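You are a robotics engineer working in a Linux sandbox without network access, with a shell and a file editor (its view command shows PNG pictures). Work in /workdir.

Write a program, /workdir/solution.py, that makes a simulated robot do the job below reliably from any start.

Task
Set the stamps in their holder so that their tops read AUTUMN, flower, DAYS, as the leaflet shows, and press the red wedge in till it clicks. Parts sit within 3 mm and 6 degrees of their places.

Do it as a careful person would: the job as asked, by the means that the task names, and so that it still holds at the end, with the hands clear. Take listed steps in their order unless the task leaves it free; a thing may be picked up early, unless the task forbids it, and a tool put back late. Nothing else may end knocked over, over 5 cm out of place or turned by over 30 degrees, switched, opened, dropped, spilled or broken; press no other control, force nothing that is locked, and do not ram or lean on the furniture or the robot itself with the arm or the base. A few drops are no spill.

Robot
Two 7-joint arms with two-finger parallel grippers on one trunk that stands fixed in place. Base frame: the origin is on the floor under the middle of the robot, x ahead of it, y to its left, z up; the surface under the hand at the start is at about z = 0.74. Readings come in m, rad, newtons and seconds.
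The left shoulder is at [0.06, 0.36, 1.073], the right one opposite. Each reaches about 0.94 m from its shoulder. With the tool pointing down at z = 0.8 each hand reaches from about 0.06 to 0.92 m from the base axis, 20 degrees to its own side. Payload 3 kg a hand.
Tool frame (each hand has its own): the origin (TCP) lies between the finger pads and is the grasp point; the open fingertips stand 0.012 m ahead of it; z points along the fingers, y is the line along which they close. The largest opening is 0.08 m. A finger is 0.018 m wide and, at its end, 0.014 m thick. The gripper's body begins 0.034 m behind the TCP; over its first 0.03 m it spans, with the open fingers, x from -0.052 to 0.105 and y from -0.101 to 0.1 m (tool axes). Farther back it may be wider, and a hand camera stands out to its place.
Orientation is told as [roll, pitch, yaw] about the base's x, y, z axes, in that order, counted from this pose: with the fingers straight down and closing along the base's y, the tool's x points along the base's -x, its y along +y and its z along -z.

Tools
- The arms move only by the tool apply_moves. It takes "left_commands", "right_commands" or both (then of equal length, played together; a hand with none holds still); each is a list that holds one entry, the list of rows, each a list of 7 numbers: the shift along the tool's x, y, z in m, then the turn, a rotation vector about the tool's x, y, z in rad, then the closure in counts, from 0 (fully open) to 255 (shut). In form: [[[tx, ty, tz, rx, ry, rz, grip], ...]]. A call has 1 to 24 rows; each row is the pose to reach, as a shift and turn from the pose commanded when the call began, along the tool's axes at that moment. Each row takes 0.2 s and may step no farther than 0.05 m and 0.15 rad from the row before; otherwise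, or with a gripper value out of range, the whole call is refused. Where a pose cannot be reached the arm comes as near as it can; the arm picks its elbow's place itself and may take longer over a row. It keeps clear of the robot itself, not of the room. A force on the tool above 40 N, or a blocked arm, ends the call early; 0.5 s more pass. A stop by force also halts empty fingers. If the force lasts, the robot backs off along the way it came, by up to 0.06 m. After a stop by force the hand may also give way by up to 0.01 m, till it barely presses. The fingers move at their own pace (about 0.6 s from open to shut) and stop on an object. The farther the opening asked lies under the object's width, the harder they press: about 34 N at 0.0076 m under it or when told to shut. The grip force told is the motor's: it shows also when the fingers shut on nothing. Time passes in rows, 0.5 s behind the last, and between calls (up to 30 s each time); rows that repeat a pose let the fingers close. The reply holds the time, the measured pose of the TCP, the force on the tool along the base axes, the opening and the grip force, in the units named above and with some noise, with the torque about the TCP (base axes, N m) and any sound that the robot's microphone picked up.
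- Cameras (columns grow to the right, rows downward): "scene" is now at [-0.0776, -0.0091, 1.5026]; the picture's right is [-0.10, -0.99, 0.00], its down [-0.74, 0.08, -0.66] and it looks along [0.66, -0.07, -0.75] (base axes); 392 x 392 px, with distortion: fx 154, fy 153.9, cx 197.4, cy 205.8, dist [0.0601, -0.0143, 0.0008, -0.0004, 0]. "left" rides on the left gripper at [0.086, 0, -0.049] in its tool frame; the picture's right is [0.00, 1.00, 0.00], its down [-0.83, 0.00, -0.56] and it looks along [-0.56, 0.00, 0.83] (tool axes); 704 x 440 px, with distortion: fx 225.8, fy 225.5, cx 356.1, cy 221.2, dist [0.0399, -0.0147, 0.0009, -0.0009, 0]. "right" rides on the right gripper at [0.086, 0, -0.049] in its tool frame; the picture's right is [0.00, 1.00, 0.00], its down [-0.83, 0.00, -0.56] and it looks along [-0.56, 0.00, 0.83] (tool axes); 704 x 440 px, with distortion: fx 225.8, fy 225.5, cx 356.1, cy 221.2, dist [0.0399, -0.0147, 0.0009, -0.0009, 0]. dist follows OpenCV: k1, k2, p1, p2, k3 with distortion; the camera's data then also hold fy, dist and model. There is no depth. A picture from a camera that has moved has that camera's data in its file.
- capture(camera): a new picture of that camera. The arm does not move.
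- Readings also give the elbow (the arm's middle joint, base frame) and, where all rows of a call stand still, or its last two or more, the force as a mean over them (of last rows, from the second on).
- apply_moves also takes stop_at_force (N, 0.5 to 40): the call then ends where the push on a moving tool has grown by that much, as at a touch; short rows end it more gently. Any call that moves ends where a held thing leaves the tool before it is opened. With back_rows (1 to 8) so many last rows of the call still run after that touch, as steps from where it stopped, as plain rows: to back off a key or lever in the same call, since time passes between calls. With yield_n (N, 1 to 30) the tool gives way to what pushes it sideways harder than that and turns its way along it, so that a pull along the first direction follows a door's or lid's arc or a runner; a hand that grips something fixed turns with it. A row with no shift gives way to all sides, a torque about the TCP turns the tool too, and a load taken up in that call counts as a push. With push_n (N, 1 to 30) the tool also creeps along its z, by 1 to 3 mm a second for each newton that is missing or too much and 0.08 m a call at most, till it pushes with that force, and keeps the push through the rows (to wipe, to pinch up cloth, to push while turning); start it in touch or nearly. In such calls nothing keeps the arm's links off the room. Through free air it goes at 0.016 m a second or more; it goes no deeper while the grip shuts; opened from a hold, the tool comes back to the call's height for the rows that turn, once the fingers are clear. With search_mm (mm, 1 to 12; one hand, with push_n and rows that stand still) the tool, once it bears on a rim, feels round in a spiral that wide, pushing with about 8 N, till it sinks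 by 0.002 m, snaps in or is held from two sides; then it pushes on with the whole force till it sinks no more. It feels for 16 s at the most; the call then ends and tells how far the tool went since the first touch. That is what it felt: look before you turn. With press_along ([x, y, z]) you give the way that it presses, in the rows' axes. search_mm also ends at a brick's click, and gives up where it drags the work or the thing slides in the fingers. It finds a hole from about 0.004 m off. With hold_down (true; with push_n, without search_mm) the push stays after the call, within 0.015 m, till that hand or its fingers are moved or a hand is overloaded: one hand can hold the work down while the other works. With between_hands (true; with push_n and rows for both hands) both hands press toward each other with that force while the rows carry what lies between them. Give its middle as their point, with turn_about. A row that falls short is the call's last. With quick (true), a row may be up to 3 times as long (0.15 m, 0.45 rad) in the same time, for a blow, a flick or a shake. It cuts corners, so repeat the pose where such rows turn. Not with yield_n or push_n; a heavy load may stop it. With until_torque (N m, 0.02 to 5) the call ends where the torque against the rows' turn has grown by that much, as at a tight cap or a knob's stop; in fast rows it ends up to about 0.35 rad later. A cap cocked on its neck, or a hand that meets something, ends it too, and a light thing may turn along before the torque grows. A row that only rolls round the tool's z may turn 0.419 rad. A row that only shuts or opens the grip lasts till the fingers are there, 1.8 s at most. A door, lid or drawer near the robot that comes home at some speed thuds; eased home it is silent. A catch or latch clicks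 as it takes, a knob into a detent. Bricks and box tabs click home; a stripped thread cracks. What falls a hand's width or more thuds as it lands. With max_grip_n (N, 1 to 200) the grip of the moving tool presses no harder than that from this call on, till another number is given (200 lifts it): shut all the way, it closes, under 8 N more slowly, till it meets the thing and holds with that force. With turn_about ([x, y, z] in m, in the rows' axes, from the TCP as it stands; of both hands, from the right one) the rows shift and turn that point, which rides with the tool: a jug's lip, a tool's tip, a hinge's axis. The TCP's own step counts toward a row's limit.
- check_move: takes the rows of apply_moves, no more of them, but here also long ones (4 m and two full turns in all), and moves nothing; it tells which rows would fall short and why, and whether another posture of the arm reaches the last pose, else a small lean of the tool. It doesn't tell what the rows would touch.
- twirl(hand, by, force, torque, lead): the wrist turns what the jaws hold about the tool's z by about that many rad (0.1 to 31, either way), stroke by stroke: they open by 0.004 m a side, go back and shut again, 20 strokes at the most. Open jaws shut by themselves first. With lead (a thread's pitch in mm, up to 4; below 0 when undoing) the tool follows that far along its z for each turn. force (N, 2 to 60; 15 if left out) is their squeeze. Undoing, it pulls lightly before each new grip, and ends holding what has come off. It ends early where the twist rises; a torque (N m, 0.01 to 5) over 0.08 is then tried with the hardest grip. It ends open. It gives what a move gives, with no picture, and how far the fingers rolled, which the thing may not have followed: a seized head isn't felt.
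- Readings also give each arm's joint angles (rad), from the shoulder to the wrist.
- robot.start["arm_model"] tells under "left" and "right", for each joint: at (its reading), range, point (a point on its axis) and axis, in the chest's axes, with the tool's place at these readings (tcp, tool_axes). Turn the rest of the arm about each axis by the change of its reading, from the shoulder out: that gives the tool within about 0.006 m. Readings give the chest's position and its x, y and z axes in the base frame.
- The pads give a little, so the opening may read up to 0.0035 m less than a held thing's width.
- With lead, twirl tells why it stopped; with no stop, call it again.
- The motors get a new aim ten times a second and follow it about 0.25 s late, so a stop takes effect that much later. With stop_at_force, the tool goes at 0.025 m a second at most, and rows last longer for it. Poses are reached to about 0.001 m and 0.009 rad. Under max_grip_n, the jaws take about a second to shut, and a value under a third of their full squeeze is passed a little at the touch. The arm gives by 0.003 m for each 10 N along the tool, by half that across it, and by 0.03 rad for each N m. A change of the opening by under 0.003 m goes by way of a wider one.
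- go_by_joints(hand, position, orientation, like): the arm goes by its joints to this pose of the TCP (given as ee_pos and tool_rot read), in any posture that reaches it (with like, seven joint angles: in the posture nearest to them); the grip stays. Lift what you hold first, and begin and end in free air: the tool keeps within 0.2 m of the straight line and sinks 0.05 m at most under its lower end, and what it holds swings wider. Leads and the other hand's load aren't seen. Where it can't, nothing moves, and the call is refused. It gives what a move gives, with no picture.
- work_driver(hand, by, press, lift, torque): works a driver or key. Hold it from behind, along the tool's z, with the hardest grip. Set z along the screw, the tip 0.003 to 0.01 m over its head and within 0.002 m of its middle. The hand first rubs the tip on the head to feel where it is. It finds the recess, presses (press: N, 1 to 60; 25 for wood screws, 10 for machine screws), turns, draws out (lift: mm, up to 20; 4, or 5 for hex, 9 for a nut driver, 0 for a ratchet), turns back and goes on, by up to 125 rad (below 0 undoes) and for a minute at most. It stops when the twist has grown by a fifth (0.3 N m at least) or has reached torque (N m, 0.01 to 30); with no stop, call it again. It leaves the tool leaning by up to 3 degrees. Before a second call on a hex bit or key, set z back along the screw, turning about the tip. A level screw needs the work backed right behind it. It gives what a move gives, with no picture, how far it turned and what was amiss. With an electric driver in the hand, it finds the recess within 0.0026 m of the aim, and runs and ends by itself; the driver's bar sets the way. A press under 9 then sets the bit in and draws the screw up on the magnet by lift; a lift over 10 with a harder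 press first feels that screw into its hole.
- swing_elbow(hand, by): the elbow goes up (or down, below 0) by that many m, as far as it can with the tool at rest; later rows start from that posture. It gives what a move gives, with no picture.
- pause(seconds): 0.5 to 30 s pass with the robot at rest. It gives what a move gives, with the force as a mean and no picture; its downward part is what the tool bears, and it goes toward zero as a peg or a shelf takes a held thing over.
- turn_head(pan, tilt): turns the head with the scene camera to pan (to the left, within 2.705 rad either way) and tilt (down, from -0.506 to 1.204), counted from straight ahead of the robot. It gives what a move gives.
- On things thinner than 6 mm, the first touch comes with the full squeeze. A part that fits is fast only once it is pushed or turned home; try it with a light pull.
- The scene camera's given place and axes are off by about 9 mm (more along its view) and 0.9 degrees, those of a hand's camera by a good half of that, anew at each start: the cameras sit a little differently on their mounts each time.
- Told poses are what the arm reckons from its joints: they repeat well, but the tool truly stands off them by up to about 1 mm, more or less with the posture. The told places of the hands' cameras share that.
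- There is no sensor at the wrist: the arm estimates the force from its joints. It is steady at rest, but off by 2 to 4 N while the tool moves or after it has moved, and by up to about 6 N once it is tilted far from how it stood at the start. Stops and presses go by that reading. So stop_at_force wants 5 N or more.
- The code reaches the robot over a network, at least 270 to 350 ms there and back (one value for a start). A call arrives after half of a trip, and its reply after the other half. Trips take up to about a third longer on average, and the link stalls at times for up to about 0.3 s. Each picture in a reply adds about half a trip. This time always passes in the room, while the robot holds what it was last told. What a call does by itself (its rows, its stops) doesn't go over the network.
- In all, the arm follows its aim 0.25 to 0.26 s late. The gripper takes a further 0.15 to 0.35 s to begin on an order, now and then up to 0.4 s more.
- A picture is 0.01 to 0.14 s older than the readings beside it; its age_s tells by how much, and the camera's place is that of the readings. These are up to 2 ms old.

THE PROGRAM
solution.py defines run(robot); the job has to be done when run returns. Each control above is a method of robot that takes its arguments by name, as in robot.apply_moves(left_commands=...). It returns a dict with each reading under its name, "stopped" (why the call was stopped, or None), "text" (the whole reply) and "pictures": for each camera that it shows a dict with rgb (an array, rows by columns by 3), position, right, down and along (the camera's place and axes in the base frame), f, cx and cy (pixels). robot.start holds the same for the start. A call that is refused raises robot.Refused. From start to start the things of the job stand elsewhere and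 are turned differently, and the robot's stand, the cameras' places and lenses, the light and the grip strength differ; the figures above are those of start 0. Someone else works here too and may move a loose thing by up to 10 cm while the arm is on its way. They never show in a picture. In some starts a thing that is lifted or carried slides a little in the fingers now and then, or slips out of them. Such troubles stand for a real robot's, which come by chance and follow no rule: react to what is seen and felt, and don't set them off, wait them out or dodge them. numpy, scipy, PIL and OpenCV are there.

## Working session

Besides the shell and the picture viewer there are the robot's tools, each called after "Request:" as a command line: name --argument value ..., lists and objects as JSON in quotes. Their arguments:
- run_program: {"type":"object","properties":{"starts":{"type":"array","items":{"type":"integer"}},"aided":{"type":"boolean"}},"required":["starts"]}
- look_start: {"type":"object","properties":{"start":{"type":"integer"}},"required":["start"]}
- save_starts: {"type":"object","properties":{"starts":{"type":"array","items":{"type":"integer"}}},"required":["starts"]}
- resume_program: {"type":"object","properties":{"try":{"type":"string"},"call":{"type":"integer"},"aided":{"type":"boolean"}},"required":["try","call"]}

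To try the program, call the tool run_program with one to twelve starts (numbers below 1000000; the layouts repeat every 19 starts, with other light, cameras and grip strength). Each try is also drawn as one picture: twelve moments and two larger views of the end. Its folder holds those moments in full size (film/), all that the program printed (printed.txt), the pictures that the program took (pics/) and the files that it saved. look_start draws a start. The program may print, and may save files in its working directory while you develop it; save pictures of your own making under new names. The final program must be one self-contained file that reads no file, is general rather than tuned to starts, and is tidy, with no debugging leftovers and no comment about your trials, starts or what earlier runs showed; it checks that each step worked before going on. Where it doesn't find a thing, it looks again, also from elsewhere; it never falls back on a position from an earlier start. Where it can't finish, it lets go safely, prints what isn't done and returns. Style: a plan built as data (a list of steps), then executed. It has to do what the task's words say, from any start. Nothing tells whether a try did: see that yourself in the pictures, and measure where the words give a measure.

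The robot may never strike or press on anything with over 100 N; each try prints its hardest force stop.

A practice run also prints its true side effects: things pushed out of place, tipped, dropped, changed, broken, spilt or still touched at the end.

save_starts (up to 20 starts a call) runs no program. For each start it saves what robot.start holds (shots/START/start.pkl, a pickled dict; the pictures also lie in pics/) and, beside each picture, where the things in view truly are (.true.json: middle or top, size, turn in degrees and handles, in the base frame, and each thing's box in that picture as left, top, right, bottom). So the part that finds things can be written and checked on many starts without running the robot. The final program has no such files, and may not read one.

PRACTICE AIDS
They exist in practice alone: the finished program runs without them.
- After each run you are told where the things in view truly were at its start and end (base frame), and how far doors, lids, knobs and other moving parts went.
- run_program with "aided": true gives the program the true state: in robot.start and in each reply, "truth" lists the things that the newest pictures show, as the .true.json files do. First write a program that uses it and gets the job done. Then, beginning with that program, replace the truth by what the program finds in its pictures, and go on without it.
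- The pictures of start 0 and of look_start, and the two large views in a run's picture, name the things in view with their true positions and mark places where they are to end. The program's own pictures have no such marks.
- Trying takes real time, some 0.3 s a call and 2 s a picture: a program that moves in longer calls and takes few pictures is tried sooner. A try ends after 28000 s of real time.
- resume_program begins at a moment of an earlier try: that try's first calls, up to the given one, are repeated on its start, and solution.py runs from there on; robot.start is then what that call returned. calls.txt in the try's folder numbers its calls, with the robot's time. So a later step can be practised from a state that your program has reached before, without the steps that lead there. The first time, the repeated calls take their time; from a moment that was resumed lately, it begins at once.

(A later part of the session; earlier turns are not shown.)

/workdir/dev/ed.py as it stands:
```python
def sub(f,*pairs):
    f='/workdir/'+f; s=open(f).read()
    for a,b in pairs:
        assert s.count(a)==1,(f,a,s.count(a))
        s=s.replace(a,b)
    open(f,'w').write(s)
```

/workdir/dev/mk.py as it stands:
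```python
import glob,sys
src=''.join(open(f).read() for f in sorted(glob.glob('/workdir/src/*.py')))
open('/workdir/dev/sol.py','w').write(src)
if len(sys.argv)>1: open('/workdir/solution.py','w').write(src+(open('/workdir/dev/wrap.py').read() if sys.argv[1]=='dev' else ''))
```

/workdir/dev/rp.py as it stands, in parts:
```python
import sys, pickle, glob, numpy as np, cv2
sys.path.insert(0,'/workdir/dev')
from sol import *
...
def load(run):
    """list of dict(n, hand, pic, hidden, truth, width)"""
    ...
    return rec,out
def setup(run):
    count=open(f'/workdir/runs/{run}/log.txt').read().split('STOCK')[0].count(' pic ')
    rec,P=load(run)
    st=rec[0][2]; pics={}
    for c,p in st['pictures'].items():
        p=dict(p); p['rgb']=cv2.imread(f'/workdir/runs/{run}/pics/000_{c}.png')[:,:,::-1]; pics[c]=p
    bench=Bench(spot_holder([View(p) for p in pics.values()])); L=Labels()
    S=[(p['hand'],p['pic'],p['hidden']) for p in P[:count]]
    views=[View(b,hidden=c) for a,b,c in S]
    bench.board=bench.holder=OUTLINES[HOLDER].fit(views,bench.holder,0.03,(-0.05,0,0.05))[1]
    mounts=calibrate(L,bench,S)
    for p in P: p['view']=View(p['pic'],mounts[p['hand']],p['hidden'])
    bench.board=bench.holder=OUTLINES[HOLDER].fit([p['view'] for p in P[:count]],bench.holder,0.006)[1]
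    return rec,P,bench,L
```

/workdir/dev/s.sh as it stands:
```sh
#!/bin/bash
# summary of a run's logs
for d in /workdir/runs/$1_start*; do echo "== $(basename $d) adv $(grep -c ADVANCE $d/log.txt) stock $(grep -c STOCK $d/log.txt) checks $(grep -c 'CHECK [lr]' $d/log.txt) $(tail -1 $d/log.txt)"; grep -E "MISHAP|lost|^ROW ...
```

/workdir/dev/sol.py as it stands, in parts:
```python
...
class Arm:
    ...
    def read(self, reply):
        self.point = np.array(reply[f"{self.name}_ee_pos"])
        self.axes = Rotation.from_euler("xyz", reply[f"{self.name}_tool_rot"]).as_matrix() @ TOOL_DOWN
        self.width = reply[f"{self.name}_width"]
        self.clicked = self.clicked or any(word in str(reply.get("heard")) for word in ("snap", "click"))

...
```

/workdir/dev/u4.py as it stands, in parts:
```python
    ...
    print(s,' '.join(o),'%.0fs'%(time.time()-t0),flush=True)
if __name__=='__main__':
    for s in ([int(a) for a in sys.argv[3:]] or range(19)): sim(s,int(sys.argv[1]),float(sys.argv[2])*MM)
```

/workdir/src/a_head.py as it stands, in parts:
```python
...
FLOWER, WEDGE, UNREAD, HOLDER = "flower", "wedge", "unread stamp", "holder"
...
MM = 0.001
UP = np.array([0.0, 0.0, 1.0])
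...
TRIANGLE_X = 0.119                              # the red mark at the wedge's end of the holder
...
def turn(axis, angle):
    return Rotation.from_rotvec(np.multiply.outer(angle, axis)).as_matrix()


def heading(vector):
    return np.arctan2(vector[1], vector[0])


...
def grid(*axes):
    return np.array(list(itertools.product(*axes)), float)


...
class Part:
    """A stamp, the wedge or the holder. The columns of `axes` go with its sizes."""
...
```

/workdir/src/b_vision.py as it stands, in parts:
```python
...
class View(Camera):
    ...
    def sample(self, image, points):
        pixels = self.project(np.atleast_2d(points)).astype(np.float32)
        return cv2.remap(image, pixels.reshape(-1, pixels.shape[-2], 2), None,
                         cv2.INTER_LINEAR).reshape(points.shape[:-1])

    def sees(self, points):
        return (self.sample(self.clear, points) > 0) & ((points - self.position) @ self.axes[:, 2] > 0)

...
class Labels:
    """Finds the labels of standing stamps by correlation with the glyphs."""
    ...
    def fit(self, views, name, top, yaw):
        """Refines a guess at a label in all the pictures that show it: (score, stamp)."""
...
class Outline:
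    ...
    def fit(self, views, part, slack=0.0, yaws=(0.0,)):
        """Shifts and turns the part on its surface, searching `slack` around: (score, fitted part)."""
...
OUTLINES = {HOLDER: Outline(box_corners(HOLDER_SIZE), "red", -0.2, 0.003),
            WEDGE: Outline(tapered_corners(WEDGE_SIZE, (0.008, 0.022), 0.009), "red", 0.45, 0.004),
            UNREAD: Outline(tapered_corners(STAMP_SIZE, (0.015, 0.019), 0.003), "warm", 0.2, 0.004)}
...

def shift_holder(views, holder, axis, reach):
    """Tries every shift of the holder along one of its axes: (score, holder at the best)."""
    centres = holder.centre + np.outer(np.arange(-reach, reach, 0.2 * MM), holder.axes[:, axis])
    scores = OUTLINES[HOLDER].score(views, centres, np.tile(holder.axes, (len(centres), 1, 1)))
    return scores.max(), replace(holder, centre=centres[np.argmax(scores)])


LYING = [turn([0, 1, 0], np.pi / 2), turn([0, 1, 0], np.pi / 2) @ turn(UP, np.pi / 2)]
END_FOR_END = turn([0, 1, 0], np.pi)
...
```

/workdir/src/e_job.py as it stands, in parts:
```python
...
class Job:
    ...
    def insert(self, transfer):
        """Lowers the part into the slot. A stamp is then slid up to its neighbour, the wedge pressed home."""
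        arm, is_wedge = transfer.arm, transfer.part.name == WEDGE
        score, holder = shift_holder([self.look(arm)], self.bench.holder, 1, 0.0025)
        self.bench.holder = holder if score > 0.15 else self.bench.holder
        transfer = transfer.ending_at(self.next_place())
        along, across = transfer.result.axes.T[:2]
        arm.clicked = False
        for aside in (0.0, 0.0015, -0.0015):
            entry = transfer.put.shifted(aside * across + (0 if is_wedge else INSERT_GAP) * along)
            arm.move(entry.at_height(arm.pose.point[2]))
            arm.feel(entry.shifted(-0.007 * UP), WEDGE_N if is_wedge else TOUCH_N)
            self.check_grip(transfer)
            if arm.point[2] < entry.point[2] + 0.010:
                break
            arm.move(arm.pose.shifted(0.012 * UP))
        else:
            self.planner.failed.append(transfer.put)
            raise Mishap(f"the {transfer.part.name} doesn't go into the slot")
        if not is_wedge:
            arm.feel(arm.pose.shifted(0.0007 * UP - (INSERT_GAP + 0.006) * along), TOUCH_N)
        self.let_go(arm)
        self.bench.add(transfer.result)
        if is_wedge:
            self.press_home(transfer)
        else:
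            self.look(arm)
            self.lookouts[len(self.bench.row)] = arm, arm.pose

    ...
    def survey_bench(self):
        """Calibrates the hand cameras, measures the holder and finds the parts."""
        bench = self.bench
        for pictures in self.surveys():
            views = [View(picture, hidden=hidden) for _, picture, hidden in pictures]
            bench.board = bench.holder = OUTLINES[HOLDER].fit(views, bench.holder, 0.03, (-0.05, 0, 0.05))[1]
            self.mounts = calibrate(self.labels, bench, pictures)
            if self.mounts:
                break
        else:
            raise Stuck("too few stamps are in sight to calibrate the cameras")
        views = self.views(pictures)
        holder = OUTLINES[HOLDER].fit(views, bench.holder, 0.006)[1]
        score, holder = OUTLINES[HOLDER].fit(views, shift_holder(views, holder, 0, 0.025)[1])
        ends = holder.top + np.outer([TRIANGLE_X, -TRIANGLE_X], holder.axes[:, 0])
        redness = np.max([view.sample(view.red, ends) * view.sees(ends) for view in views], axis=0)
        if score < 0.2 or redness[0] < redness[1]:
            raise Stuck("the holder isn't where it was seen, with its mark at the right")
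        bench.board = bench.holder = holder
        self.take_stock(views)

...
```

Request:
run_program --starts '[41,43,21,23,25,27,29,33]' --aided true

```text
start 41: the program ran to its end; ended at 720 s after 399 calls; force stops 0; side effects: none; picture: runs/010_start41/film.png
truly, at the start (base frame, m): letter a stamp middle [0.574, 0.178, 0.776], turned 38.0 degrees; letter a stamp middle [0.69, -0.006, 0.776], turned -52.0 degrees; letter d stamp middle [0.854, 0.014, 0.776], turned 86.0 degrees; letter m stamp middle [0.513, 0.048, 0.751], turned -80.0 degrees; letter n stamp middle [0.669, -0.06, 0.776], turned 43.0 degrees; letter s stamp middle [0.782, -0.257, 0.776], turned -178.0 degrees; letter t stamp middle [0.61, -0.208, 0.776], turned -154.0 degrees; letter u stamp middle [0.591, -0.106, 0.776], turned 80.0 degrees; letter u stamp middle [0.751, -0.372, 0.749], turned 145.0 degrees; letter y stamp middle [0.537, -0.019, 0.758], turned 90.0 degrees; flower stamp middle [0.723, 0.045, 0.776], turned -69.0 degrees; locking wedge middle [0.766, -0.306, 0.776], turned -148.0 degrees; letter o stamp middle [0.63, 0.18, 0.776], turned -104.0 degrees; letter e stamp middle [0.685, 0.29, 0.776], turned -98.0 degrees; letter r stamp middle [0.74, -0.12, 0.776], turned -81.0 degrees; stamp project board middle [0.73, 0.03, 0.755], turned -90.0 degrees
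truly, at the end (base frame, m): letter a stamp middle [0.806, -0.017, 0.78], turned -90.0 degrees; letter a stamp middle [0.806, 0.128, 0.78], turned -90.0 degrees; letter d stamp middle [0.806, 0.001, 0.78], turned -90.0 degrees; letter m stamp middle [0.805, 0.056, 0.78], turned -90.0 degrees; letter n stamp middle [0.805, 0.038, 0.78], turned 90.0 degrees; letter s stamp middle [0.805, -0.054, 0.78], turned -90.0 degrees; letter t stamp middle [0.805, 0.092, 0.78], turned -90.0 degrees; letter u stamp middle [0.806, 0.11, 0.78], turned -90.0 degrees; letter u stamp middle [0.805, 0.074, 0.78], turned -90.0 degrees; letter y stamp middle [0.805, -0.035, 0.78], turned -90.0 degrees; flower stamp middle [0.806, 0.02, 0.78], turned -90.0 degrees; locking wedge middle [0.805, -0.069, 0.783], turned -90.0 degrees
The stamps are set and the wedge has clicked.

start 43: the program ran to its end; ended at 543 s after 327 calls; force stops 0; side effects: none; picture: runs/010_start43/film.png
truly, at the start (base frame, m): letter a stamp middle [0.754, -0.145, 0.776], turned -133.0 degrees; letter a stamp middle [0.66, -0.133, 0.776], turned 62.0 degrees; letter d stamp middle [0.573, -0.162, 0.776], turned -61.0 degrees; letter m stamp middle [0.757, 0.139, 0.776], turned 86.0 degrees; letter n stamp middle [0.692, -0.06, 0.776], turned -15.0 degrees; letter s stamp middle [0.673, -0.324, 0.776], turned -119.0 degrees; letter t stamp middle [0.736, -0.028, 0.776], turned -139.0 degrees; letter u stamp middle [0.567, -0.301, 0.776], turned -60.0 degrees; letter u stamp middle [0.798, -0.231, 0.776], turned 139.0 degrees; letter y stamp middle [0.676, -0.389, 0.776], turned 63.0 degrees; flower stamp middle [0.85, -0.036, 0.776], turned 111.0 degrees; locking wedge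 middle [0.878, -0.111, 0.776], turned -164.0 degrees; letter e stamp middle [0.685, 0.19, 0.776], turned -98.0 degrees; letter o stamp middle [0.63, 0.08, 0.776], turned -104.0 degrees; letter r stamp middle [0.74, -0.22, 0.776], turned -81.0 degrees; stamp project board middle [0.73, -0.07, 0.755], turned -90.0 degrees
truly, at the end (base frame, m): letter a stamp middle [0.614, -0.018, 0.776], turned -120.0 degrees; letter a stamp middle [0.66, -0.133, 0.776], turned 62.0 degrees; letter d stamp middle [0.573, -0.162, 0.776], turned -61.0 degrees; letter m stamp middle [0.757, 0.139, 0.776], turned 86.0 degrees; letter n stamp middle [0.692, -0.06, 0.776], turned -15.0 degrees; letter s stamp middle [0.673, -0.324, 0.776], turned -119.0 degrees; letter t stamp middle [0.736, -0.028, 0.776], turned -139.0 degrees; letter u stamp middle [0.567, -0.301, 0.776], turned -60.0 degrees; letter u stamp middle [0.798, -0.231, 0.776], turned 139.0 degrees; letter y stamp middle [0.676, -0.389, 0.776], turned 63.0 degrees; flower stamp middle [0.85, -0.036, 0.776], turned 111.0 degrees; locking wedge middle [0.878, -0.111, 0.776], turned -164.0 degrees
Stopped: the A won't go to its place. Not done: set stamp 1, A; set stamp 2, U; set stamp 3, T; set stamp 4, U; set stamp 5, M; set stamp 6, N; set stamp 7, flower; set stamp 8, D; set stamp 9, A; set stamp 10, Y; set stamp 11, S; check the row; press the wedge in; take the hands clear.

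start 21: the program ran to its end; ended at 597 s after 410 calls; force stops 0; side effects: none; picture: runs/010_start21/film.png
truly, at the start (base frame, m): letter a stamp middle [0.613, 0.168, 0.776], turned 71.0 degrees; letter a stamp middle [0.644, 0.034, 0.776], turned 30.0 degrees; letter d stamp middle [0.614, 0.342, 0.776], turned -27.0 degrees; letter m stamp middle [0.561, 0.186, 0.776], turned -95.0 degrees; letter n stamp middle [0.685, 0.33, 0.776], turned -141.0 degrees; letter s stamp middle [0.597, -0.041, 0.776], turned -22.0 degrees; letter t stamp middle [0.63, -0.251, 0.751], turned 173.0 degrees; letter u stamp middle [0.505, 0.14, 0.776], turned 38.0 degrees; letter u stamp middle [0.537, -0.042, 0.776], turned 114.0 degrees; letter y stamp middle [0.58, 0.036, 0.776], turned -8.0 degrees; flower stamp middle [0.769, 0.106, 0.776], turned -63.0 degrees; locking wedge middle [0.446, -0.023, 0.758], turned 152.0 degrees; letter o stamp middle [0.53, 0.28, 0.776], turned -104.0 degrees; letter e stamp middle [0.585, 0.39, 0.776], turned -98.0 degrees; letter r stamp middle [0.64, -0.02, 0.776], turned -81.0 degrees; stamp project board middle [0.63, 0.13, 0.755], turned -90.0 degrees
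truly, at the end (base frame, m): letter a stamp middle [0.733, 0.231, 0.776], turned -90.0 degrees; letter a stamp middle [0.562, -0.11, 0.776], turned -90.0 degrees; letter d stamp middle [0.614, 0.342, 0.776], turned -27.0 degrees; letter m stamp middle [0.561, 0.186, 0.776], turned -95.0 degrees; letter n stamp middle [0.685, 0.33, 0.776], turned -141.0 degrees; letter s stamp middle [0.597, -0.041, 0.776], turned -22.0 degrees; letter t stamp middle [0.63, -0.251, 0.751], turned 173.0 degrees; letter u stamp middle [0.505, 0.14, 0.776], turned 38.0 degrees; letter u stamp middle [0.537, -0.042, 0.776], turned 114.0 degrees; letter y stamp middle [0.58, 0.036, 0.776], turned -8.0 degrees; flower stamp middle [0.769, 0.106, 0.776], turned -63.0 degrees; locking wedge middle [0.446, -0.023, 0.758], turned 152.0 degrees; letter e stamp middle [0.585, 0.39, 0.776], turned -98.0 degrees; letter o stamp middle [0.53, 0.28, 0.776], turned -104.0 degrees; cloth middle [0.624, 0.633, 0.746], its own corners [[0.486, 0.735, 0.743], [0.485, 0.528, 0.745], [0.775, 0.553, 0.741], [0.761, 0.692, 0.741]], 59% lying open
Trying again: the A doesn't go into the slot
Trying again: the A doesn't go into the slot
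Stopped: the A won't go to its place. Not done: set stamp 1, A; set stamp 2, U; set stamp 3, T; set stamp 4, U; set stamp 5, M; set stamp 6, N; set stamp 7, flower; set stamp 8, D; set stamp 9, A; set stamp 10, Y; set stamp 11, S; check the row; press the wedge in; take the hands clear.

start 23: the program ran to its end; ended at 537 s after 398 calls; force stops 0; side effects: none; picture: runs/010_start23/film.png
truly, at the start (base frame, m): letter a stamp middle [0.629, 0.072, 0.776], turned -73.0 degrees; letter a stamp middle [0.553, -0.055, 0.776], turned 31.0 degrees; letter d stamp middle [0.706, 0.147, 0.776], turned -38.0 degrees; letter m stamp middle [0.757, 0.23, 0.776], turned -60.0 degrees; letter n stamp middle [0.745, -0.141, 0.776], turned -159.0 degrees; letter s stamp middle [0.821, -0.03, 0.776], turned 24.0 degrees; letter t stamp middle [0.816, -0.157, 0.776], turned -139.0 degrees; letter u stamp middle [0.841, -0.101, 0.776], turned -72.0 degrees; letter u stamp middle [0.6, -0.25, 0.776], turned -42.0 degrees; letter y stamp middle [0.582, -0.312, 0.776], turned -14.0 degrees; flower stamp middle [0.631, 0.196, 0.776], turned 48.0 degrees; locking wedge middle [0.803, -0.222, 0.776], turned 158.0 degrees; letter e stamp middle [0.635, 0.29, 0.776], turned -98.0 degrees; letter o stamp middle [0.58, 0.18, 0.776], turned -104.0 degrees; letter r stamp middle [0.69, -0.12, 0.776], turned -81.0 degrees; stamp project board middle [0.68, 0.03, 0.755], turned -90.0 degrees
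truly, at the end (base frame, m): letter a stamp middle [0.568, 0.09, 0.776], turned -90.0 degrees; letter a stamp middle [0.553, -0.055, 0.776], turned 31.0 degrees; letter d stamp middle [0.706, 0.147, 0.776], turned -38.0 degrees; letter m stamp middle [0.757, 0.23, 0.776], turned -60.0 degrees; letter n stamp middle [0.745, -0.141, 0.776], turned -159.0 degrees; letter s stamp middle [0.821, -0.03, 0.776], turned 24.0 degrees; letter t stamp middle [0.816, -0.157, 0.776], turned -139.0 degrees; letter u stamp middle [0.841, -0.101, 0.776], turned -72.0 degrees; letter u stamp middle [0.6, -0.25, 0.776], turned -42.0 degrees; letter y stamp middle [0.582, -0.312, 0.776], turned -14.0 degrees; flower stamp middle [0.631, 0.196, 0.776], turned 48.0 degrees; locking wedge middle [0.803, -0.222, 0.776], turned 158.0 degrees; cloth middle [0.674, 0.533, 0.746], its own corners [[0.536, 0.635, 0.743], [0.535, 0.428, 0.745], [0.825, 0.453, 0.741], [0.812, 0.591, 0.741]], 59% lying open; letter e stamp middle [0.635, 0.29, 0.776], turned -98.0 degrees
Trying again: the A doesn't go into the slot
Trying again: the A doesn't go into the slot
Stopped: the A won't go to its place. Not done: set stamp 1, A; set stamp 2, U; set stamp 3, T; set stamp 4, U; set stamp 5, M; set stamp 6, N; set stamp 7, flower; set stamp 8, D; set stamp 9, A; set stamp 10, Y; set stamp 11, S; check the row; press the wedge in; take the hands clear.

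start 25: the program ran to its end; ended at 597 s after 354 calls; force stops 0; side effects: none; picture: runs/010_start25/film.png
truly, at the start (base frame, m): letter a stamp middle [0.614, 0.076, 0.776], turned -47.0 degrees; letter a stamp middle [0.547, 0.316, 0.776], turned 158.0 degrees; letter d stamp middle [0.801, -0.037, 0.776], turned -154.0 degrees; letter m stamp middle [0.537, 0.146, 0.776], turned 150.0 degrees; letter n stamp middle [0.552, 0.069, 0.776], turned 171.0 degrees; letter s stamp middle [0.46, 0.069, 0.749], turned -120.0 degrees; letter t stamp middle [0.524, -0.112, 0.776], turned -6.0 degrees; letter u stamp middle [0.759, -0.231, 0.776], turned -66.0 degrees; letter u stamp middle [0.826, 0.105, 0.776], turned 172.0 degrees; letter y stamp middle [0.815, -0.101, 0.776], turned 38.0 degrees; flower stamp middle [0.696, -0.21, 0.776], turned -143.0 degrees; locking wedge middle [0.634, -0.075, 0.776], turned 45.0 degrees; letter o stamp middle [0.58, 0.23, 0.776], turned -104.0 degrees; letter e stamp middle [0.635, 0.34, 0.776], turned -98.0 degrees; stamp project board middle [0.68, 0.08, 0.755], turned -90.0 degrees; stamp holder middle [0.755, 0.08, 0.768], turned -90.0 degrees
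truly, at the end (base frame, m): letter a stamp middle [0.754, 0.178, 0.78], turned -90.0 degrees; letter a stamp middle [0.755, 0.033, 0.78], turned -89.0 degrees; letter d stamp middle [0.755, 0.052, 0.78], turned -90.0 degrees; letter m stamp middle [0.755, 0.106, 0.78], turned -90.0 degrees; letter n stamp middle [0.754, 0.088, 0.78], turned 90.0 degrees; letter s stamp middle [0.537, 0.139, 0.776], turned -180.0 degrees; letter t stamp middle [0.755, 0.142, 0.78], turned -90.0 degrees; letter u stamp middle [0.754, 0.124, 0.78], turned -90.0 degrees; letter u stamp middle [0.755, 0.16, 0.78], turned -90.0 degrees; letter y stamp middle [0.754, 0.015, 0.78], turned -90.0 degrees; flower stamp middle [0.755, 0.07, 0.78], turned 90.0 degrees; locking wedge middle [0.634, -0.075, 0.776], turned 45.0 degrees; letter o stamp middle [0.58, 0.23, 0.776], turned -104.0 degrees; stamp project board middle [0.68, 0.08, 0.755], turned -90.0 degrees; letter e stamp middle [0.635, 0.34, 0.776], turned -98.0 degrees; stamp holder middle [0.754, 0.081, 0.768], turned -90.0 degrees
Trying again: the left arm fell short
Stopped: row 1 steps farther than a row can; nothing moved. Not done: set stamp 11, S; check the row; press the wedge in; take the hands clear.

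start 27: the program ran to its end; ended at 57 s after 30 calls; force stops 0; side effects: none; picture: runs/010_start27/film.png
truly, at the start (base frame, m): letter a stamp middle [0.784, 0.186, 0.776], turned 96.0 degrees; letter a stamp middle [0.637, 0.273, 0.776], turned -93.0 degrees; letter d stamp middle [0.624, -0.077, 0.776], turned 107.0 degrees; letter m stamp middle [0.539, 0.014, 0.776], turned 67.0 degrees; letter n stamp middle [0.559, -0.088, 0.776], turned 91.0 degrees; letter s stamp middle [0.8, -0.22, 0.776], turned 168.0 degrees; letter t stamp middle [0.573, -0.029, 0.776], turned -141.0 degrees; letter u stamp middle [0.69, -0.356, 0.776], turned 96.0 degrees; letter u stamp middle [0.583, -0.323, 0.776], turned -178.0 degrees; letter y stamp middle [0.768, -0.26, 0.776], turned 131.0 degrees; flower stamp middle [0.639, -0.343, 0.776], turned 49.0 degrees; locking wedge middle [0.824, -0.087, 0.776], turned 101.0 degrees; letter e stamp middle [0.635, 0.24, 0.776], turned -98.0 degrees; letter o stamp middle [0.58, 0.13, 0.776], turned -104.0 degrees; letter r stamp middle [0.69, -0.17, 0.776], turned -81.0 degrees; cloth middle [0.674, 0.483, 0.746], its own corners [[0.536, 0.586, 0.743], [0.535, 0.378, 0.745], [0.825, 0.403, 0.741], [0.811, 0.542, 0.741]], 59% lying open
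truly, at the end (base frame, m): letter a stamp middle [0.784, 0.186, 0.776], turned 96.0 degrees; letter a stamp middle [0.637, 0.273, 0.776], turned -93.0 degrees; letter d stamp middle [0.624, -0.077, 0.776], turned 107.0 degrees; letter m stamp middle [0.539, 0.014, 0.776], turned 67.0 degrees; letter n stamp middle [0.559, -0.088, 0.776], turned 91.0 degrees; letter s stamp middle [0.8, -0.22, 0.776], turned 168.0 degrees; letter t stamp middle [0.573, -0.029, 0.776], turned -141.0 degrees; letter u stamp middle [0.69, -0.356, 0.776], turned 96.0 degrees; letter u stamp middle [0.583, -0.323, 0.776], turned -178.0 degrees; letter y stamp middle [0.768, -0.26, 0.776], turned 131.0 degrees; flower stamp middle [0.639, -0.343, 0.776], turned 49.0 degrees; locking wedge middle [0.824, -0.087, 0.776], turned 101.0 degrees; cloth middle [0.674, 0.483, 0.746], its own corners [[0.536, 0.586, 0.743], [0.535, 0.378, 0.745], [0.825, 0.403, 0.741], [0.811, 0.542, 0.741]], 59% lying open; letter e stamp middle [0.635, 0.24, 0.776], turned -98.0 degrees
Stopped: the holder isn't where it was seen, with its mark at the right. Not done: survey the bench; set stamp 1, A; set stamp 2, U; set stamp 3, T; set stamp 4, U; set stamp 5, M; set stamp 6, N; set stamp 7, flower; set stamp 8, D; set stamp 9, A; set stamp 10, Y; set stamp 11, S; check the row; press the wedge in; take the hands clear.

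start 29: the program ran to its end; ended at 643 s after 378 calls; force stops 0; side effects: none; picture: runs/010_start29/film.png
truly, at the start (base frame, m): letter a stamp middle [0.62, 0.104, 0.776], turned -33.0 degrees; letter a stamp middle [0.693, 0.195, 0.776], turned 68.0 degrees; letter d stamp middle [0.557, 0.029, 0.776], turned -52.0 degrees; letter m stamp middle [0.634, 0.233, 0.776], turned -122.0 degrees; letter n stamp middle [0.537, 0.085, 0.776], turned 128.0 degrees; letter s stamp middle [0.558, -0.183, 0.776], turned 50.0 degrees; letter t stamp middle [0.803, 0.149, 0.776], turned 17.0 degrees; letter u stamp middle [0.642, 0.317, 0.776], turned 84.0 degrees; letter u stamp middle [0.809, -0.148, 0.776], turned -13.0 degrees; letter y stamp middle [0.549, -0.088, 0.776], turned -169.0 degrees; flower stamp middle [0.487, -0.083, 0.749], turned -66.0 degrees; locking wedge middle [0.607, -0.152, 0.776], turned -143.0 degrees; letter o stamp middle [0.58, 0.28, 0.776], turned -104.0 degrees; letter e stamp middle [0.635, 0.39, 0.776], turned -98.0 degrees; letter r stamp middle [0.69, -0.02, 0.776], turned -81.0 degrees; stamp project board middle [0.68, 0.13, 0.755], turned -90.0 degrees
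truly, at the end (base frame, m): letter a stamp middle [0.756, 0.081, 0.78], turned -90.0 degrees; letter a stamp middle [0.756, 0.227, 0.78], turned -90.0 degrees; letter d stamp middle [0.755, 0.1, 0.78], turned -90.0 degrees; letter m stamp middle [0.755, 0.155, 0.78], turned -90.0 degrees; letter n stamp middle [0.756, 0.136, 0.78], turned 90.0 degrees; letter s stamp middle [0.755, 0.045, 0.78], turned -90.0 degrees; letter t stamp middle [0.756, 0.191, 0.78], turned -90.0 degrees; letter u stamp middle [0.756, 0.209, 0.78], turned -90.0 degrees; letter u stamp middle [0.755, 0.173, 0.78], turned -90.0 degrees; letter y stamp middle [0.755, 0.063, 0.78], turned -90.0 degrees; flower stamp middle [0.755, 0.118, 0.78], turned -90.0 degrees; locking wedge middle [0.755, 0.03, 0.783], turned -90.0 degrees; letter e stamp middle [0.635, 0.39, 0.776], turned -98.0 degrees; letter o stamp middle [0.58, 0.28, 0.776], turned -104.0 degrees; cloth middle [0.674, 0.633, 0.746], its own corners [[0.536, 0.736, 0.743], [0.535, 0.528, 0.745], [0.825, 0.553, 0.741], [0.811, 0.692, 0.741]], 59% lying open
Trying again: stopped in row 8 (right hand): the held thing left the tool; the commanded pose is now the measured one
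The stamps are set and the wedge has clicked.

start 33: the program ran to its end; ended at 729 s after 434 calls; force stops 0; side effects: none; picture: runs/010_start33/film.png
truly, at the start (base frame, m): letter a stamp middle [0.596, 0.468, 0.776], turned -108.0 degrees; letter a stamp middle [0.48, 0.297, 0.776], turned -128.0 degrees; letter d stamp middle [0.633, 0.212, 0.776], turned -14.0 degrees; letter m stamp middle [0.631, 0.161, 0.776], turned 67.0 degrees; letter n stamp middle [0.479, 0.009, 0.776], turned -76.0 degrees; letter s stamp middle [0.663, -0.21, 0.776], turned -13.0 degrees; letter t stamp middle [0.607, 0.026, 0.776], turned 155.0 degrees; letter u stamp middle [0.773, 0.029, 0.776], turned 57.0 degrees; letter u stamp middle [0.486, -0.144, 0.776], turned 122.0 degrees; letter y stamp middle [0.415, 0.07, 0.751], turned -114.0 degrees; flower stamp middle [0.438, 0.172, 0.749], turned 132.0 degrees; locking wedge middle [0.555, 0.119, 0.776], turned 169.0 degrees; letter r stamp middle [0.64, -0.02, 0.776], turned -81.0 degrees; letter e stamp middle [0.585, 0.39, 0.776], turned -98.0 degrees; letter o stamp middle [0.53, 0.28, 0.776], turned -104.0 degrees; stamp project board middle [0.63, 0.13, 0.755], turned -90.0 degrees
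truly, at the end (base frame, m): letter a stamp middle [0.704, 0.084, 0.78], turned -90.0 degrees; letter a stamp middle [0.705, 0.228, 0.78], turned -90.0 degrees; letter d stamp middle [0.705, 0.102, 0.78], turned -90.0 degrees; letter m stamp middle [0.705, 0.156, 0.78], turned -90.0 degrees; letter n stamp middle [0.704, 0.138, 0.78], turned -90.0 degrees; letter s stamp middle [0.705, 0.046, 0.78], turned -91.0 degrees; letter t stamp middle [0.705, 0.192, 0.78], turned -90.0 degrees; letter u stamp middle [0.705, 0.21, 0.78], turned -90.0 degrees; letter u stamp middle [0.705, 0.174, 0.78], turned -90.0 degrees; letter y stamp middle [0.704, 0.065, 0.78], turned -89.0 degrees; flower stamp middle [0.705, 0.12, 0.78], turned -90.0 degrees; locking wedge middle [0.705, 0.031, 0.783], turned -90.0 degrees; letter e stamp middle [0.585, 0.39, 0.776], turned -98.0 degrees; letter o stamp middle [0.53, 0.28, 0.776], turned -104.0 degrees; cloth middle [0.624, 0.633, 0.746], its own corners [[0.486, 0.735, 0.743], [0.485, 0.528, 0.745], [0.775, 0.553, 0.741], [0.761, 0.692, 0.741]], 59% lying open
The stamps are set and the wedge has clicked.
```

```bash
cd /workdir && grep -h -m1 STOCK runs/010_start*/log.txt | cut -c1-120; dev/s.sh 010 220 4 | grep -v "^  lost" 
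```

```text
STOCK holder [732.9, 130.4, 768.5] yaw -89 up 1 [true holder err [27.9, 0.4, 0.5] yaw -90.0 tilt 0]
STOCK holder [783.0, 30.9, 768.5] yaw -90 up 1 [true holder err [28.0, 0.9, 0.5] yaw -90.0 tilt 0]
STOCK holder [755.3, 80.3, 768.5] yaw -90 up 1 [true holder err [0.3, 0.3, 0.5] yaw -90.0 tilt 0]
STOCK holder [756.1, 128.8, 768.5] yaw -90 up 1 [true holder err [1.1, -1.2, 0.5] yaw -90.0 tilt 0]
STOCK holder [706.4, 129.5, 768.5] yaw -90 up 1 [true holder err [1.4, -0.5, 0.5] yaw -90.0 tilt 0]
STOCK holder [805.2, 29.1, 768.5] yaw -90 up 1 [true holder err [0.2, -0.9, 0.5] yaw -90.0 tilt 0]
STOCK holder [832.2, -75.6, 768.5] yaw -89 up 1 [true holder err [27.2, -5.6, 0.5] yaw -90.0 tilt 0]
== 010_start21 adv 18 stock 1 checks 0 END real 687 cpu 33
  MISHAP in insert the A doesn't go into the slot
  MISHAP in advance the A doesn't go into the slot
== 010_start23 adv 18 stock 1 checks 0 END real 593 cpu 22
== 010_start25 adv 19 stock 1 checks 1 END real 654 cpu 23
  MISHAP in inspect the left arm fell short
  MISHAP in advance the left arm fell short
== 010_start27 adv 0 stock 0 checks 0 END real 64 cpu 5
== 010_start29 adv 16 stock 2 checks 0 END real 692 cpu 28
    #96 176s r n10 p[713.2, -99.3, 855.9] r[0.0, -10.0, -7.0] f[-4.2, -0.4, 0.4] w0.0 q4,7=1.689,0.846 {'stopped': 'stopped in row 8 (right hand): the held thing left the tool; the commanded pose is now the'}
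  MISHAP in advance stopped in row 8 (right hand): the held thing left the tool; the commanded pose is now the measured one
ROW A[0.9, 1.2] U[0.8, 1.1] T[0.5, 1.0] U[0.2, 0.9] M[0.2, 0.6] N[0.4, 0.9] flower[-0.1, 0.2] D[-0.2, 0.2] A[-0.0, -0.9] Y[-0.1, -1.0] S[-0.3, -3.0]
    #374 635s l n13 F p[755.1, 26.8, 798.7] r[0.0, -0.0, -90.0] f[-0.3, 2.5, 0.1] w21.3 q4,7=1.082,-1.007 {'stopped': 'touch', 'heard': 'snap'}
== 010_start33 adv 18 stock 2 checks 10 END real 793 cpu 35
ROW A[2.4, 0.5] U[2.0, 0.4] T[1.7, 0.4] U[2.0, 0.3] M[1.6, 0.2] N[1.3, -0.1] flower[1.6, -0.4] D[0.4, 1.0] A[0.1, 0.9] Y[0.1, -0.2] S[0.2, -1.4]
    #430 719s r n13 F p[704.6, 26.3, 798.6] r[-0.0, 0.0, 90.0] f[-0.1, 1.2, 2.1] w21.3 q4,7=1.176,-0.606 {'stopped': 'touch', 'heard': 'snap'}
== 010_start41 adv 19 stock 1 checks 0 END real 763 cpu 25
ROW A[1.0, 1.1] U[0.8, 1.1] T[0.1, 1.2] U[0.2, 1.3] M[0.3, 1.4] N[-0.0, 1.2] flower[-0.2, 1.3] D[-0.0, 1.9] A[-0.1, 0.8] Y[-0.1, 0.7] S[-0.4, 0.3]
    #395 711s r n16 F p[805.2, -75.1, 799.1] r[0.0, -10.0, 90.0] f[2.1, 3.0, 1.8] w21.4 q4,7=0.899,-1.349 {'stopped': 'touch', 'heard': 'snap'}
== 010_start43 adv 20 stock 1 checks 0 END real 619 cpu 95
```

```bash
cd /workdir && python3 - <<'E'
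import sys; sys.path.insert(0,'/workdir/dev')
from ed import sub
s=open('/workdir/src/b_vision.py').read()
a=s.index("def shift_holder"); b=s.index("LYING = [turn(")
s=s[:a]+'''def shift_holder(views, holder, axis, reach, step, yaws=(0.0,)):
    """Tries every shift of the holder along one of its axes, at each yaw: (score, holder at the best)."""
    shifts, yaws = grid(np.arange(-reach, reach, step), yaws).T
    centres, axes = holder.centre + np.outer(shifts, holder.axes[:, axis]), turn(UP, yaws) @ holder.axes
    scores = OUTLINES[HOLDER].score(views, centres, axes, step)
    return scores.max(), Part(HOLDER, centres[np.argmax(scores)], axes[np.argmax(scores)])


def measure_holder(views, holder):
    """The holder in the hand cameras' pictures, from a rough guess: (score, holder)."""
    holder = shift_holder(views, holder, 1, 0.05, 2 * MM, np.linspace(-0.06, 0.06, 7))[1]
    holder = shift_holder(views, OUTLINES[HOLDER].fit(views, holder)[1], 0, 0.045, 1 * MM)[1]
    return OUTLINES[HOLDER].fit(views, holder)


'''+s[b:]
open('/workdir/src/b_vision.py','w').write(s)
sub('src/e_job.py',
("OUTLINES[HOLDER].fit(views, bench.holder, 0.03, (-0.05, 0, 0.05))[1]","measure_holder(views, bench.holder)[1]"),
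("""        holder = OUTLINES[HOLDER].fit(views, bench.holder, 0.006)[1]
        score, holder = OUTLINES[HOLDER].fit(views, shift_holder(views, holder, 0, 0.025)[1])
""","        score, holder = measure_holder(views, bench.holder)\n"),
("self.bench.holder, 1, 0.0025)","self.bench.holder, 1, 0.0025, 0.2 * MM)"))
sub('dev/rp.py',("OUTLINES[HOLDER].fit(views,bench.holder,0.03,(-0.05,0,0.05))[1]","measure_holder(views,bench.holder)[1]; bench.first=bench.holder"),
("    bench.board=bench.holder=OUTLINES[HOLDER].fit([p['view'] for p in P[:count]],bench.holder,0.006)[1]","    bench.views=[p['view'] for p in P[:count]]; bench.score,bench.holder=measure_holder(bench.views,bench.holder); bench.board=bench.holder"),
("L=Labels()\n","L=Labels(); bench.rough=bench.holder\n"),
("def setup(run):","def setup(run,all=True):"),
("    rec,P=load(run)\n    st=","    rec,P=load(run); P=P if all else P[:count]\n    st="))
E
python3 dev/mk.py; cat > dev/u8.py <<'E'
import sys,time; sys.path.insert(0,'/workdir/dev')
from rp import *
from multiprocessing import Pool
def one(run):
  try:
    rec,P,b,L=setup(run,False); t0=time.process_time()
    t=np.array([t for p in P for t in p['truth'] if t['name']=='stamp holder'][0]['centre']); h=b.holder
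    e=lambda h:((h.centre-t)[:2]*1e3).round(1).tolist()+[round(np.degrees(heading(h.axes[:,0]))+90,1)]
    alt=[]
    for ax in (1,0):
        sh=np.arange(-50,50.)*MM; sc=OUTLINES[HOLDER].score(b.views,h.centre+np.outer(sh,h.axes[:,ax]),np.tile(h.axes,(100,1,1))); alt.append(round(float(sc[abs(sh)>.005].max()),2))
    ends=h.top+np.outer([TRIANGLE_X,-TRIANGLE_X],h.axes[:,0]); red=np.max([v.sample(v.red,ends)*v.sees(ends) for v in b.views],axis=0)
    return f"{run} n{len(P)} rough {e(b.rough)} first {e(b.first)} final {e(h)} {b.score:.2f} alt {alt} red {red.round(2)}".replace('np.float64','')
  except Exception as ex: return f'{run} {ex!r}'
if __name__=='__main__':
    with Pool(2) as p:
        for l in p.imap(one,[d.split('/')[-1] for a in sys.argv[1:] for d in sorted(glob.glob(f'/workdir/runs/{a}*'))]): print(l,flush=True)
E
python3 dev/u8.py 007 008 010
```

```text
007_start0 n26 rough [-0.3, -9.7, (0.3)] first [4.0, 0.5, (0.9)] final [0.8, -1.1, (-0.1)] 0.43 alt [0.19, 0.34] red [0.54 0.  ]
007_start1 n12 rough [26.5, 22.6, (-1.8)] first [-0.9, -0.7, (-0.3)] final [1.1, 1.3, (-0.1)] 0.41 alt [0.24, 0.35] red [0.54 0.  ]
007_start18 n12 rough [6.8, -3.1, (0.4)] first [-0.0, -2.0, (-0.2)] final [0.6, 0.8, (-0.2)] 0.39 alt [0.2, 0.31] red [0.51 0.  ]
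007_start7 n12 rough [-1.3, -3.8, (-0.2)] first [0.1, -3.2, (-0.4)] final [0.1, -0.2, (0.4)] 0.39 alt [0.18, 0.34] red [0.51 0.  ]
008_start19 n12 rough [4.3, -1.6, (-0.1)] first [2.5, -2.0, (-0.1)] final [1.1, -0.0, (0.0)] 0.44 alt [0.22, 0.35] red [0.53 0.  ]
008_start20 n12 rough [2.0, -3.5, (1.2)] first [1.8, -4.1, (0.1)] final [1.4, -0.9, (0.1)] 0.42 alt [0.22, 0.34] red [0.52 0.  ]
008_start22 n12 rough [-1.6, 4.5, (0.1)] first [-1.2, 0.1, (-0.2)] final [0.6, 0.5, (-0.2)] 0.43 alt [0.19, 0.34] red [0.53 0.  ]
008_start24 n11 rough [1.9, 12.9, (0.5)] first [-0.3, 9.1, (-0.3)] final [0.3, -0.1, (0.0)] 0.39 alt [0.18, 0.31] red [0.49 0.  ]
008_start30 n12 rough [6.2, -2.6, (-1.1)] first [-0.0, 1.0, (0.1)] final [1.8, 0.2, (-0.3)] 0.39 alt [0.21, 0.33] red [0.49 0.  ]
008_start37 n12 rough [-2.0, -14.5, (-0.3)] first [-0.6, -0.9, (-0.3)] final [0.8, 0.5, (0.1)] 0.40 alt [0.19, 0.32] red [0.51 0.  ]
010_start21 n12 rough [2.5, 7.2, (-0.2)] first [0.3, 1.6, (-0.3)] final [2.1, 0.4, (-0.4)] 0.41 alt [0.2, 0.34] red [0.54 0.  ]
010_start23 n12 rough [-0.2, 0.1, (1.7)] first [-0.6, -2.3, (-0.5)] final [1.4, -0.9, (0.1)] 0.42 alt [0.21, 0.35] red [0.48 0.  ]
010_start25 n12 rough [-2.5, 13.7, (0.4)] first [1.5, 2.5, (-0.2)] final [0.5, 0.5, (0.2)] 0.43 alt [0.19, 0.34] red [0.5 0. ]
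010_start27 n12 rough [2.3, -11.6, (0.0)] first [-0.1, -0.4, (-0.1)] final [1.3, 0.2, (0.2)] 0.41 alt [0.2, 0.33] red [0.51 0.  ]
010_start29 n11 rough [3.1, 10.8, (0.8)] first [1.5, -0.3, (-0.1)] final [1.1, -1.3, (0.2)] 0.36 alt [0.22, 0.33] red [0.5 0. ]
010_start33 n12 rough [8.0, 3.3, (0.6)] first [2.0, 2.9, (-1.5)] final [1.4, -0.3, (-0.0)] 0.43 alt [0.21, 0.35] red [0.54 0.  ]
010_start41 n11 rough [13.0, 7.3, (0.4)] first [3.2, 16.7, (-0.1)] final [0.2, -0.9, (0.1)] 0.42 alt [0.24, 0.37] red [0.51 0.  ]
010_start43 n11 rough [1.8, -6.0, (0.5)] first [1.4, -9.2, (-0.2)] final [1.0, -1.6, (0.3)] 0.40 alt [0.19, 0.35] red [0.45 0.  ]
```

```bash
cd /workdir && python3 - <<'E'
import sys; sys.path.insert(0,'/workdir/dev')
from ed import sub
s=open('/workdir/src/b_vision.py').read()
a=s.index("def measure_holder"); b=s.index("LYING = [turn(")
s=s[:a]+'''def measure_holder(views, holder):
    """The holder in the hand cameras' pictures, by its outline and its red mark: (score, holder)."""
    holder = shift_holder(views, holder, 1, 0.05, 2 * MM, np.linspace(-0.06, 0.06, 7))[1]
    holder = OUTLINES[HOLDER].fit(views, holder)[1]
    shifts = np.outer(np.arange(-0.045, 0.045, MM), holder.axes[:, 0])
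    marks = holder.top + TRIANGLE_X * holder.axes[:, 0] + shifts
    seen = np.array([view.sees(marks) for view in views])
    redness = (seen * [view.sample(view.red, marks) for view in views]).sum(0) / np.maximum(seen.sum(0), 1)
    holder = replace(holder, centre=holder.centre + shifts[np.argmax(np.convolve(redness, np.ones(5), "same"))])
    score, holder = OUTLINES[HOLDER].fit(views, shift_holder(views, holder, 0, 0.006, 0.5 * MM)[1])
    return score * (redness.max() > 0.05), holder


'''+s[b:]
open('/workdir/src/b_vision.py','w').write(s)
sub('src/e_job.py',("""        ends = holder.top + np.outer([TRIANGLE_X, -TRIANGLE_X], holder.axes[:, 0])
        redness = np.max([view.sample(view.red, ends) * view.sees(ends) for view in views], axis=0)
        if score < 0.2 or redness[0] < redness[1]:
""","        if score < 0.25:\n"))
sub('dev/u8.py',("    ends=h.top+np.outer([TRIANGLE_X,-TRIANGLE_X],h.axes[:,0]); red=np.max([v.sample(v.red,ends)*v.sees(ends) for v in b.views],axis=0)","    ends=h.top+np.outer(TRIANGLE_X+np.array([-20,-10,-4,-2,0,2,4,10])*MM,h.axes[:,0]); red=np.sum([v.sample(v.red,ends)*v.sees(ends) for v in b.views],axis=0)/np.sum([v.sees(ends) for v in b.views],0)"),
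("rough {e(b.rough)} ",""),(" alt {alt}",""))
E
python3 dev/mk.py; python3 dev/u8.py 007 008 010; tail -22 runs/010_start25/log.txt | cut -c1-250
```

```text
007_start0 n26 first [4.0, 0.5, (0.9)] final [0.8, -1.1, (-0.1)] 0.43 red [-0.11 -0.11  0.45  0.48  0.47  0.34  0.05 -0.04]
007_start1 n12 first [-0.9, -0.7, (-0.3)] final [1.1, 1.3, (-0.1)] 0.41 red [ 0.05 -0.13  0.4   0.44  0.45  0.36  0.08 -0.01]
007_start18 n12 first [-0.0, -2.0, (-0.2)] final [0.6, 0.8, (-0.2)] 0.39 red [-0.11 -0.08  0.41  0.44  0.43  0.33  0.07 -0.06]
007_start7 n12 first [0.1, -3.2, (-0.4)] final [0.1, -0.2, (0.4)] 0.39 red [-0.13 -0.16  0.34  0.42  0.45  0.37  0.11 -0.04]
008_start19 n12 first [2.5, -2.0, (-0.1)] final [1.1, -0.0, (0.0)] 0.44 red [-0.1  -0.16  0.41  0.47  0.47  0.4   0.11 -0.06]
008_start20 n12 first [1.8, -4.1, (0.1)] final [1.4, -0.9, (0.1)] 0.42 red [-0.11 -0.09  0.41  0.45  0.45  0.28  0.01 -0.02]
008_start22 n12 first [-1.2, 0.1, (-0.2)] final [0.6, 0.5, (-0.2)] 0.43 red [-0.14 -0.1   0.41  0.46  0.45  0.39  0.17 -0.09]
008_start24 n11 first [-0.3, 9.1, (-0.3)] final [0.3, -0.1, (0.0)] 0.39 red [-0.13 -0.15  0.39  0.44  0.46  0.41  0.15 -0.03]
008_start30 n12 first [-0.0, 1.0, (0.1)] final [1.8, 0.2, (-0.3)] 0.39 red [-0.09 -0.08  0.43  0.46  0.44  0.31  0.01 -0.02]
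008_start37 n12 first [-0.4, -1.0, (-0.1)] final [0.8, 0.6, (0.0)] 0.40 red [-0.13 -0.15  0.34  0.43  0.46  0.4   0.16 -0.07]
010_start21 n12 first [0.3, 1.6, (-0.3)] final [2.1, 0.4, (-0.4)] 0.41 red [-0.09 -0.16  0.38  0.43  0.45  0.39  0.13 -0.01]
010_start23 n12 first [-1.1, -16.9, (-0.3)] final [1.4, -0.9, (0.1)] 0.42 red [-0.16 -0.1   0.39  0.45  0.43  0.28 -0.01 -0.03]
010_start25 n12 first [1.5, 2.4, (-0.2)] final [0.3, 0.6, (0.1)] 0.43 red [-0.12 -0.15  0.39  0.46  0.46  0.4   0.16 -0.06]
010_start27 n12 first [-0.1, -0.4, (-0.1)] final [1.3, 0.2, (0.2)] 0.41 red [-0.16 -0.11  0.37  0.44  0.44  0.33  0.06 -0.06]
010_start29 n11 first [1.6, -14.4, (-0.0)] final [1.0, -1.2, (0.2)] 0.36 red [-0.15 -0.13  0.38  0.43  0.45  0.31  0.03 -0.05]
010_start33 n12 first [2.0, 2.9, (-1.5)] final [1.4, -0.3, (-0.0)] 0.43 red [-0.13 -0.13  0.41  0.47  0.47  0.34  0.02 -0.04]
010_start41 n11 first [2.4, 4.1, (-0.5)] final [0.2, -0.9, (0.1)] 0.42 red [-0.16  0.01  0.47  0.46  0.37  0.08 -0.14 -0.01]
010_start43 n11 first [-0.6, -0.6, (0.1)] final [1.0, -1.8, (0.3)] 0.40 red [-0.16 -0.07  0.37  0.43  0.41  0.22 -0.03  0.  ]
    #334 pic 60 {'camera': 'left'}
  choose unread stamp [458.3, 69.5, 749.0] yaw -166 up 0 [true S err [-1.7, 0.5, 0.0] yaw -120.0 tilt 90] -> spot left pick [445.7, 66.3, 757.9] 14/-30 put [529.2, 139.3, 789.0] -180/60 w0.022 cost 2.5
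    #337 565s l n1 p[445.7, 66.0, 864.0] r[0.0, -30.0, 14.0] f[1.1, -0.1, -1.1] w36.5 q4,7=2.487,0.243 
    #338 570s l n20 F p[445.9, 66.1, 767.2] r[0.0, -30.0, 14.0] f[1.8, 1.6, 0.0] w36.5 q4,7=2.358,0.126 
    #339 571s l n2 F p[445.8, 66.5, 758.1] r[0.0, -30.0, 14.0] f[3.0, 2.1, 0.3] w36.5 q4,7=2.344,0.115 
    #340 573s l n1 p[445.8, 66.5, 758.1] r[0.0, -30.0, 14.0] f[2.9, 1.9, 0.4] w21.5 q4,7=2.344,0.115 
    #341 578s l n20 p[493.7, 108.1, 852.5] r[-0.0, 22.0, -96.0] f[1.7, 2.1, -0.6] w21.5 q4,7=2.224,-1.506 
    #342 583s l n14 p[528.8, 139.1, 840.8] r[-0.0, 60.0, 180.0] f[1.2, 0.0, -0.2] w21.5 q4,7=2.4,0.178 
    #343 pic 61 {'camera': 'left'}
    #344 586s l n12 F p[528.7, 139.7, 791.4] r[-0.0, 60.0, 180.0] f[2.4, 2.1, 1.0] w21.5 q4,7=2.351,0.295 {'stopped': 'touch'}
    #345 588s l n1 p[528.6, 139.7, 791.3] r[0.0, 60.0, -180.0] f[3.1, 1.2, 0.2] w31.3 q4,7=2.353,0.302 
    #346 589s l n2 p[528.5, 140.2, 842.7] r[0.0, 60.0, -180.0] f[3.1, 1.5, -1.1] w31.3 q4,7=2.403,0.195 
    #347 592s l n8 p[548.6, 139.1, 833.3] r[0.0, 14.0, 180.0] f[2.2, 0.2, -1.7] w31.3 q4,7=1.768,0.113 {'left hand out of reach, approached as far as the arm can': 'row 7 (row 7: joint 6 at its end (1 is at the shoulder); short by 0.003 m and 0.105 r
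  MISHAP in inspect the left arm fell short
  MISHAP in advance the left arm fell short
    #348 593s l n1 p[547.4, 140.0, 851.1] r[1.0, 14.0, 180.0] f[1.2, 0.3, -0.1] w31.3 q4,7=1.773,0.227 
    #349 pic 62 {'camera': 'left'}
ADVANCE 10 S t=593
    #350 CHECK left hand would fall short: row 1, 2 (row 1: joint 5, 6 at its end (1 is at the shoulder); short by 0.012 m and 0.244 rad; another posture of the arm reaches the last pose)
    #351 595s l n20 p[542.3, 147.1, 853.4] r[1.0, 14.0, -176.0] f[1.0, 1.3, -1.1] w31.3 q4,7=1.801,0.281 {'left hand out of reach, approached as far as the arm can': 'row 1 (row 1: joint 5, 6 at its end (1 is at the shoulder); short by 0.008 m and 0.
    #352 596s l n20 p[533.7, 162.8, 858.1] r[1.0, 14.0, -169.0] f[2.2, -0.2, 0.8] w31.3 q4,7=1.852,0.372 {'left hand out of reach, approached as far as the arm can': 'row 2 (row 2: joint 5, 6 at its end (1 is at the shoulder); short by 0.017 m and 0.
END real 654 cpu 23
```

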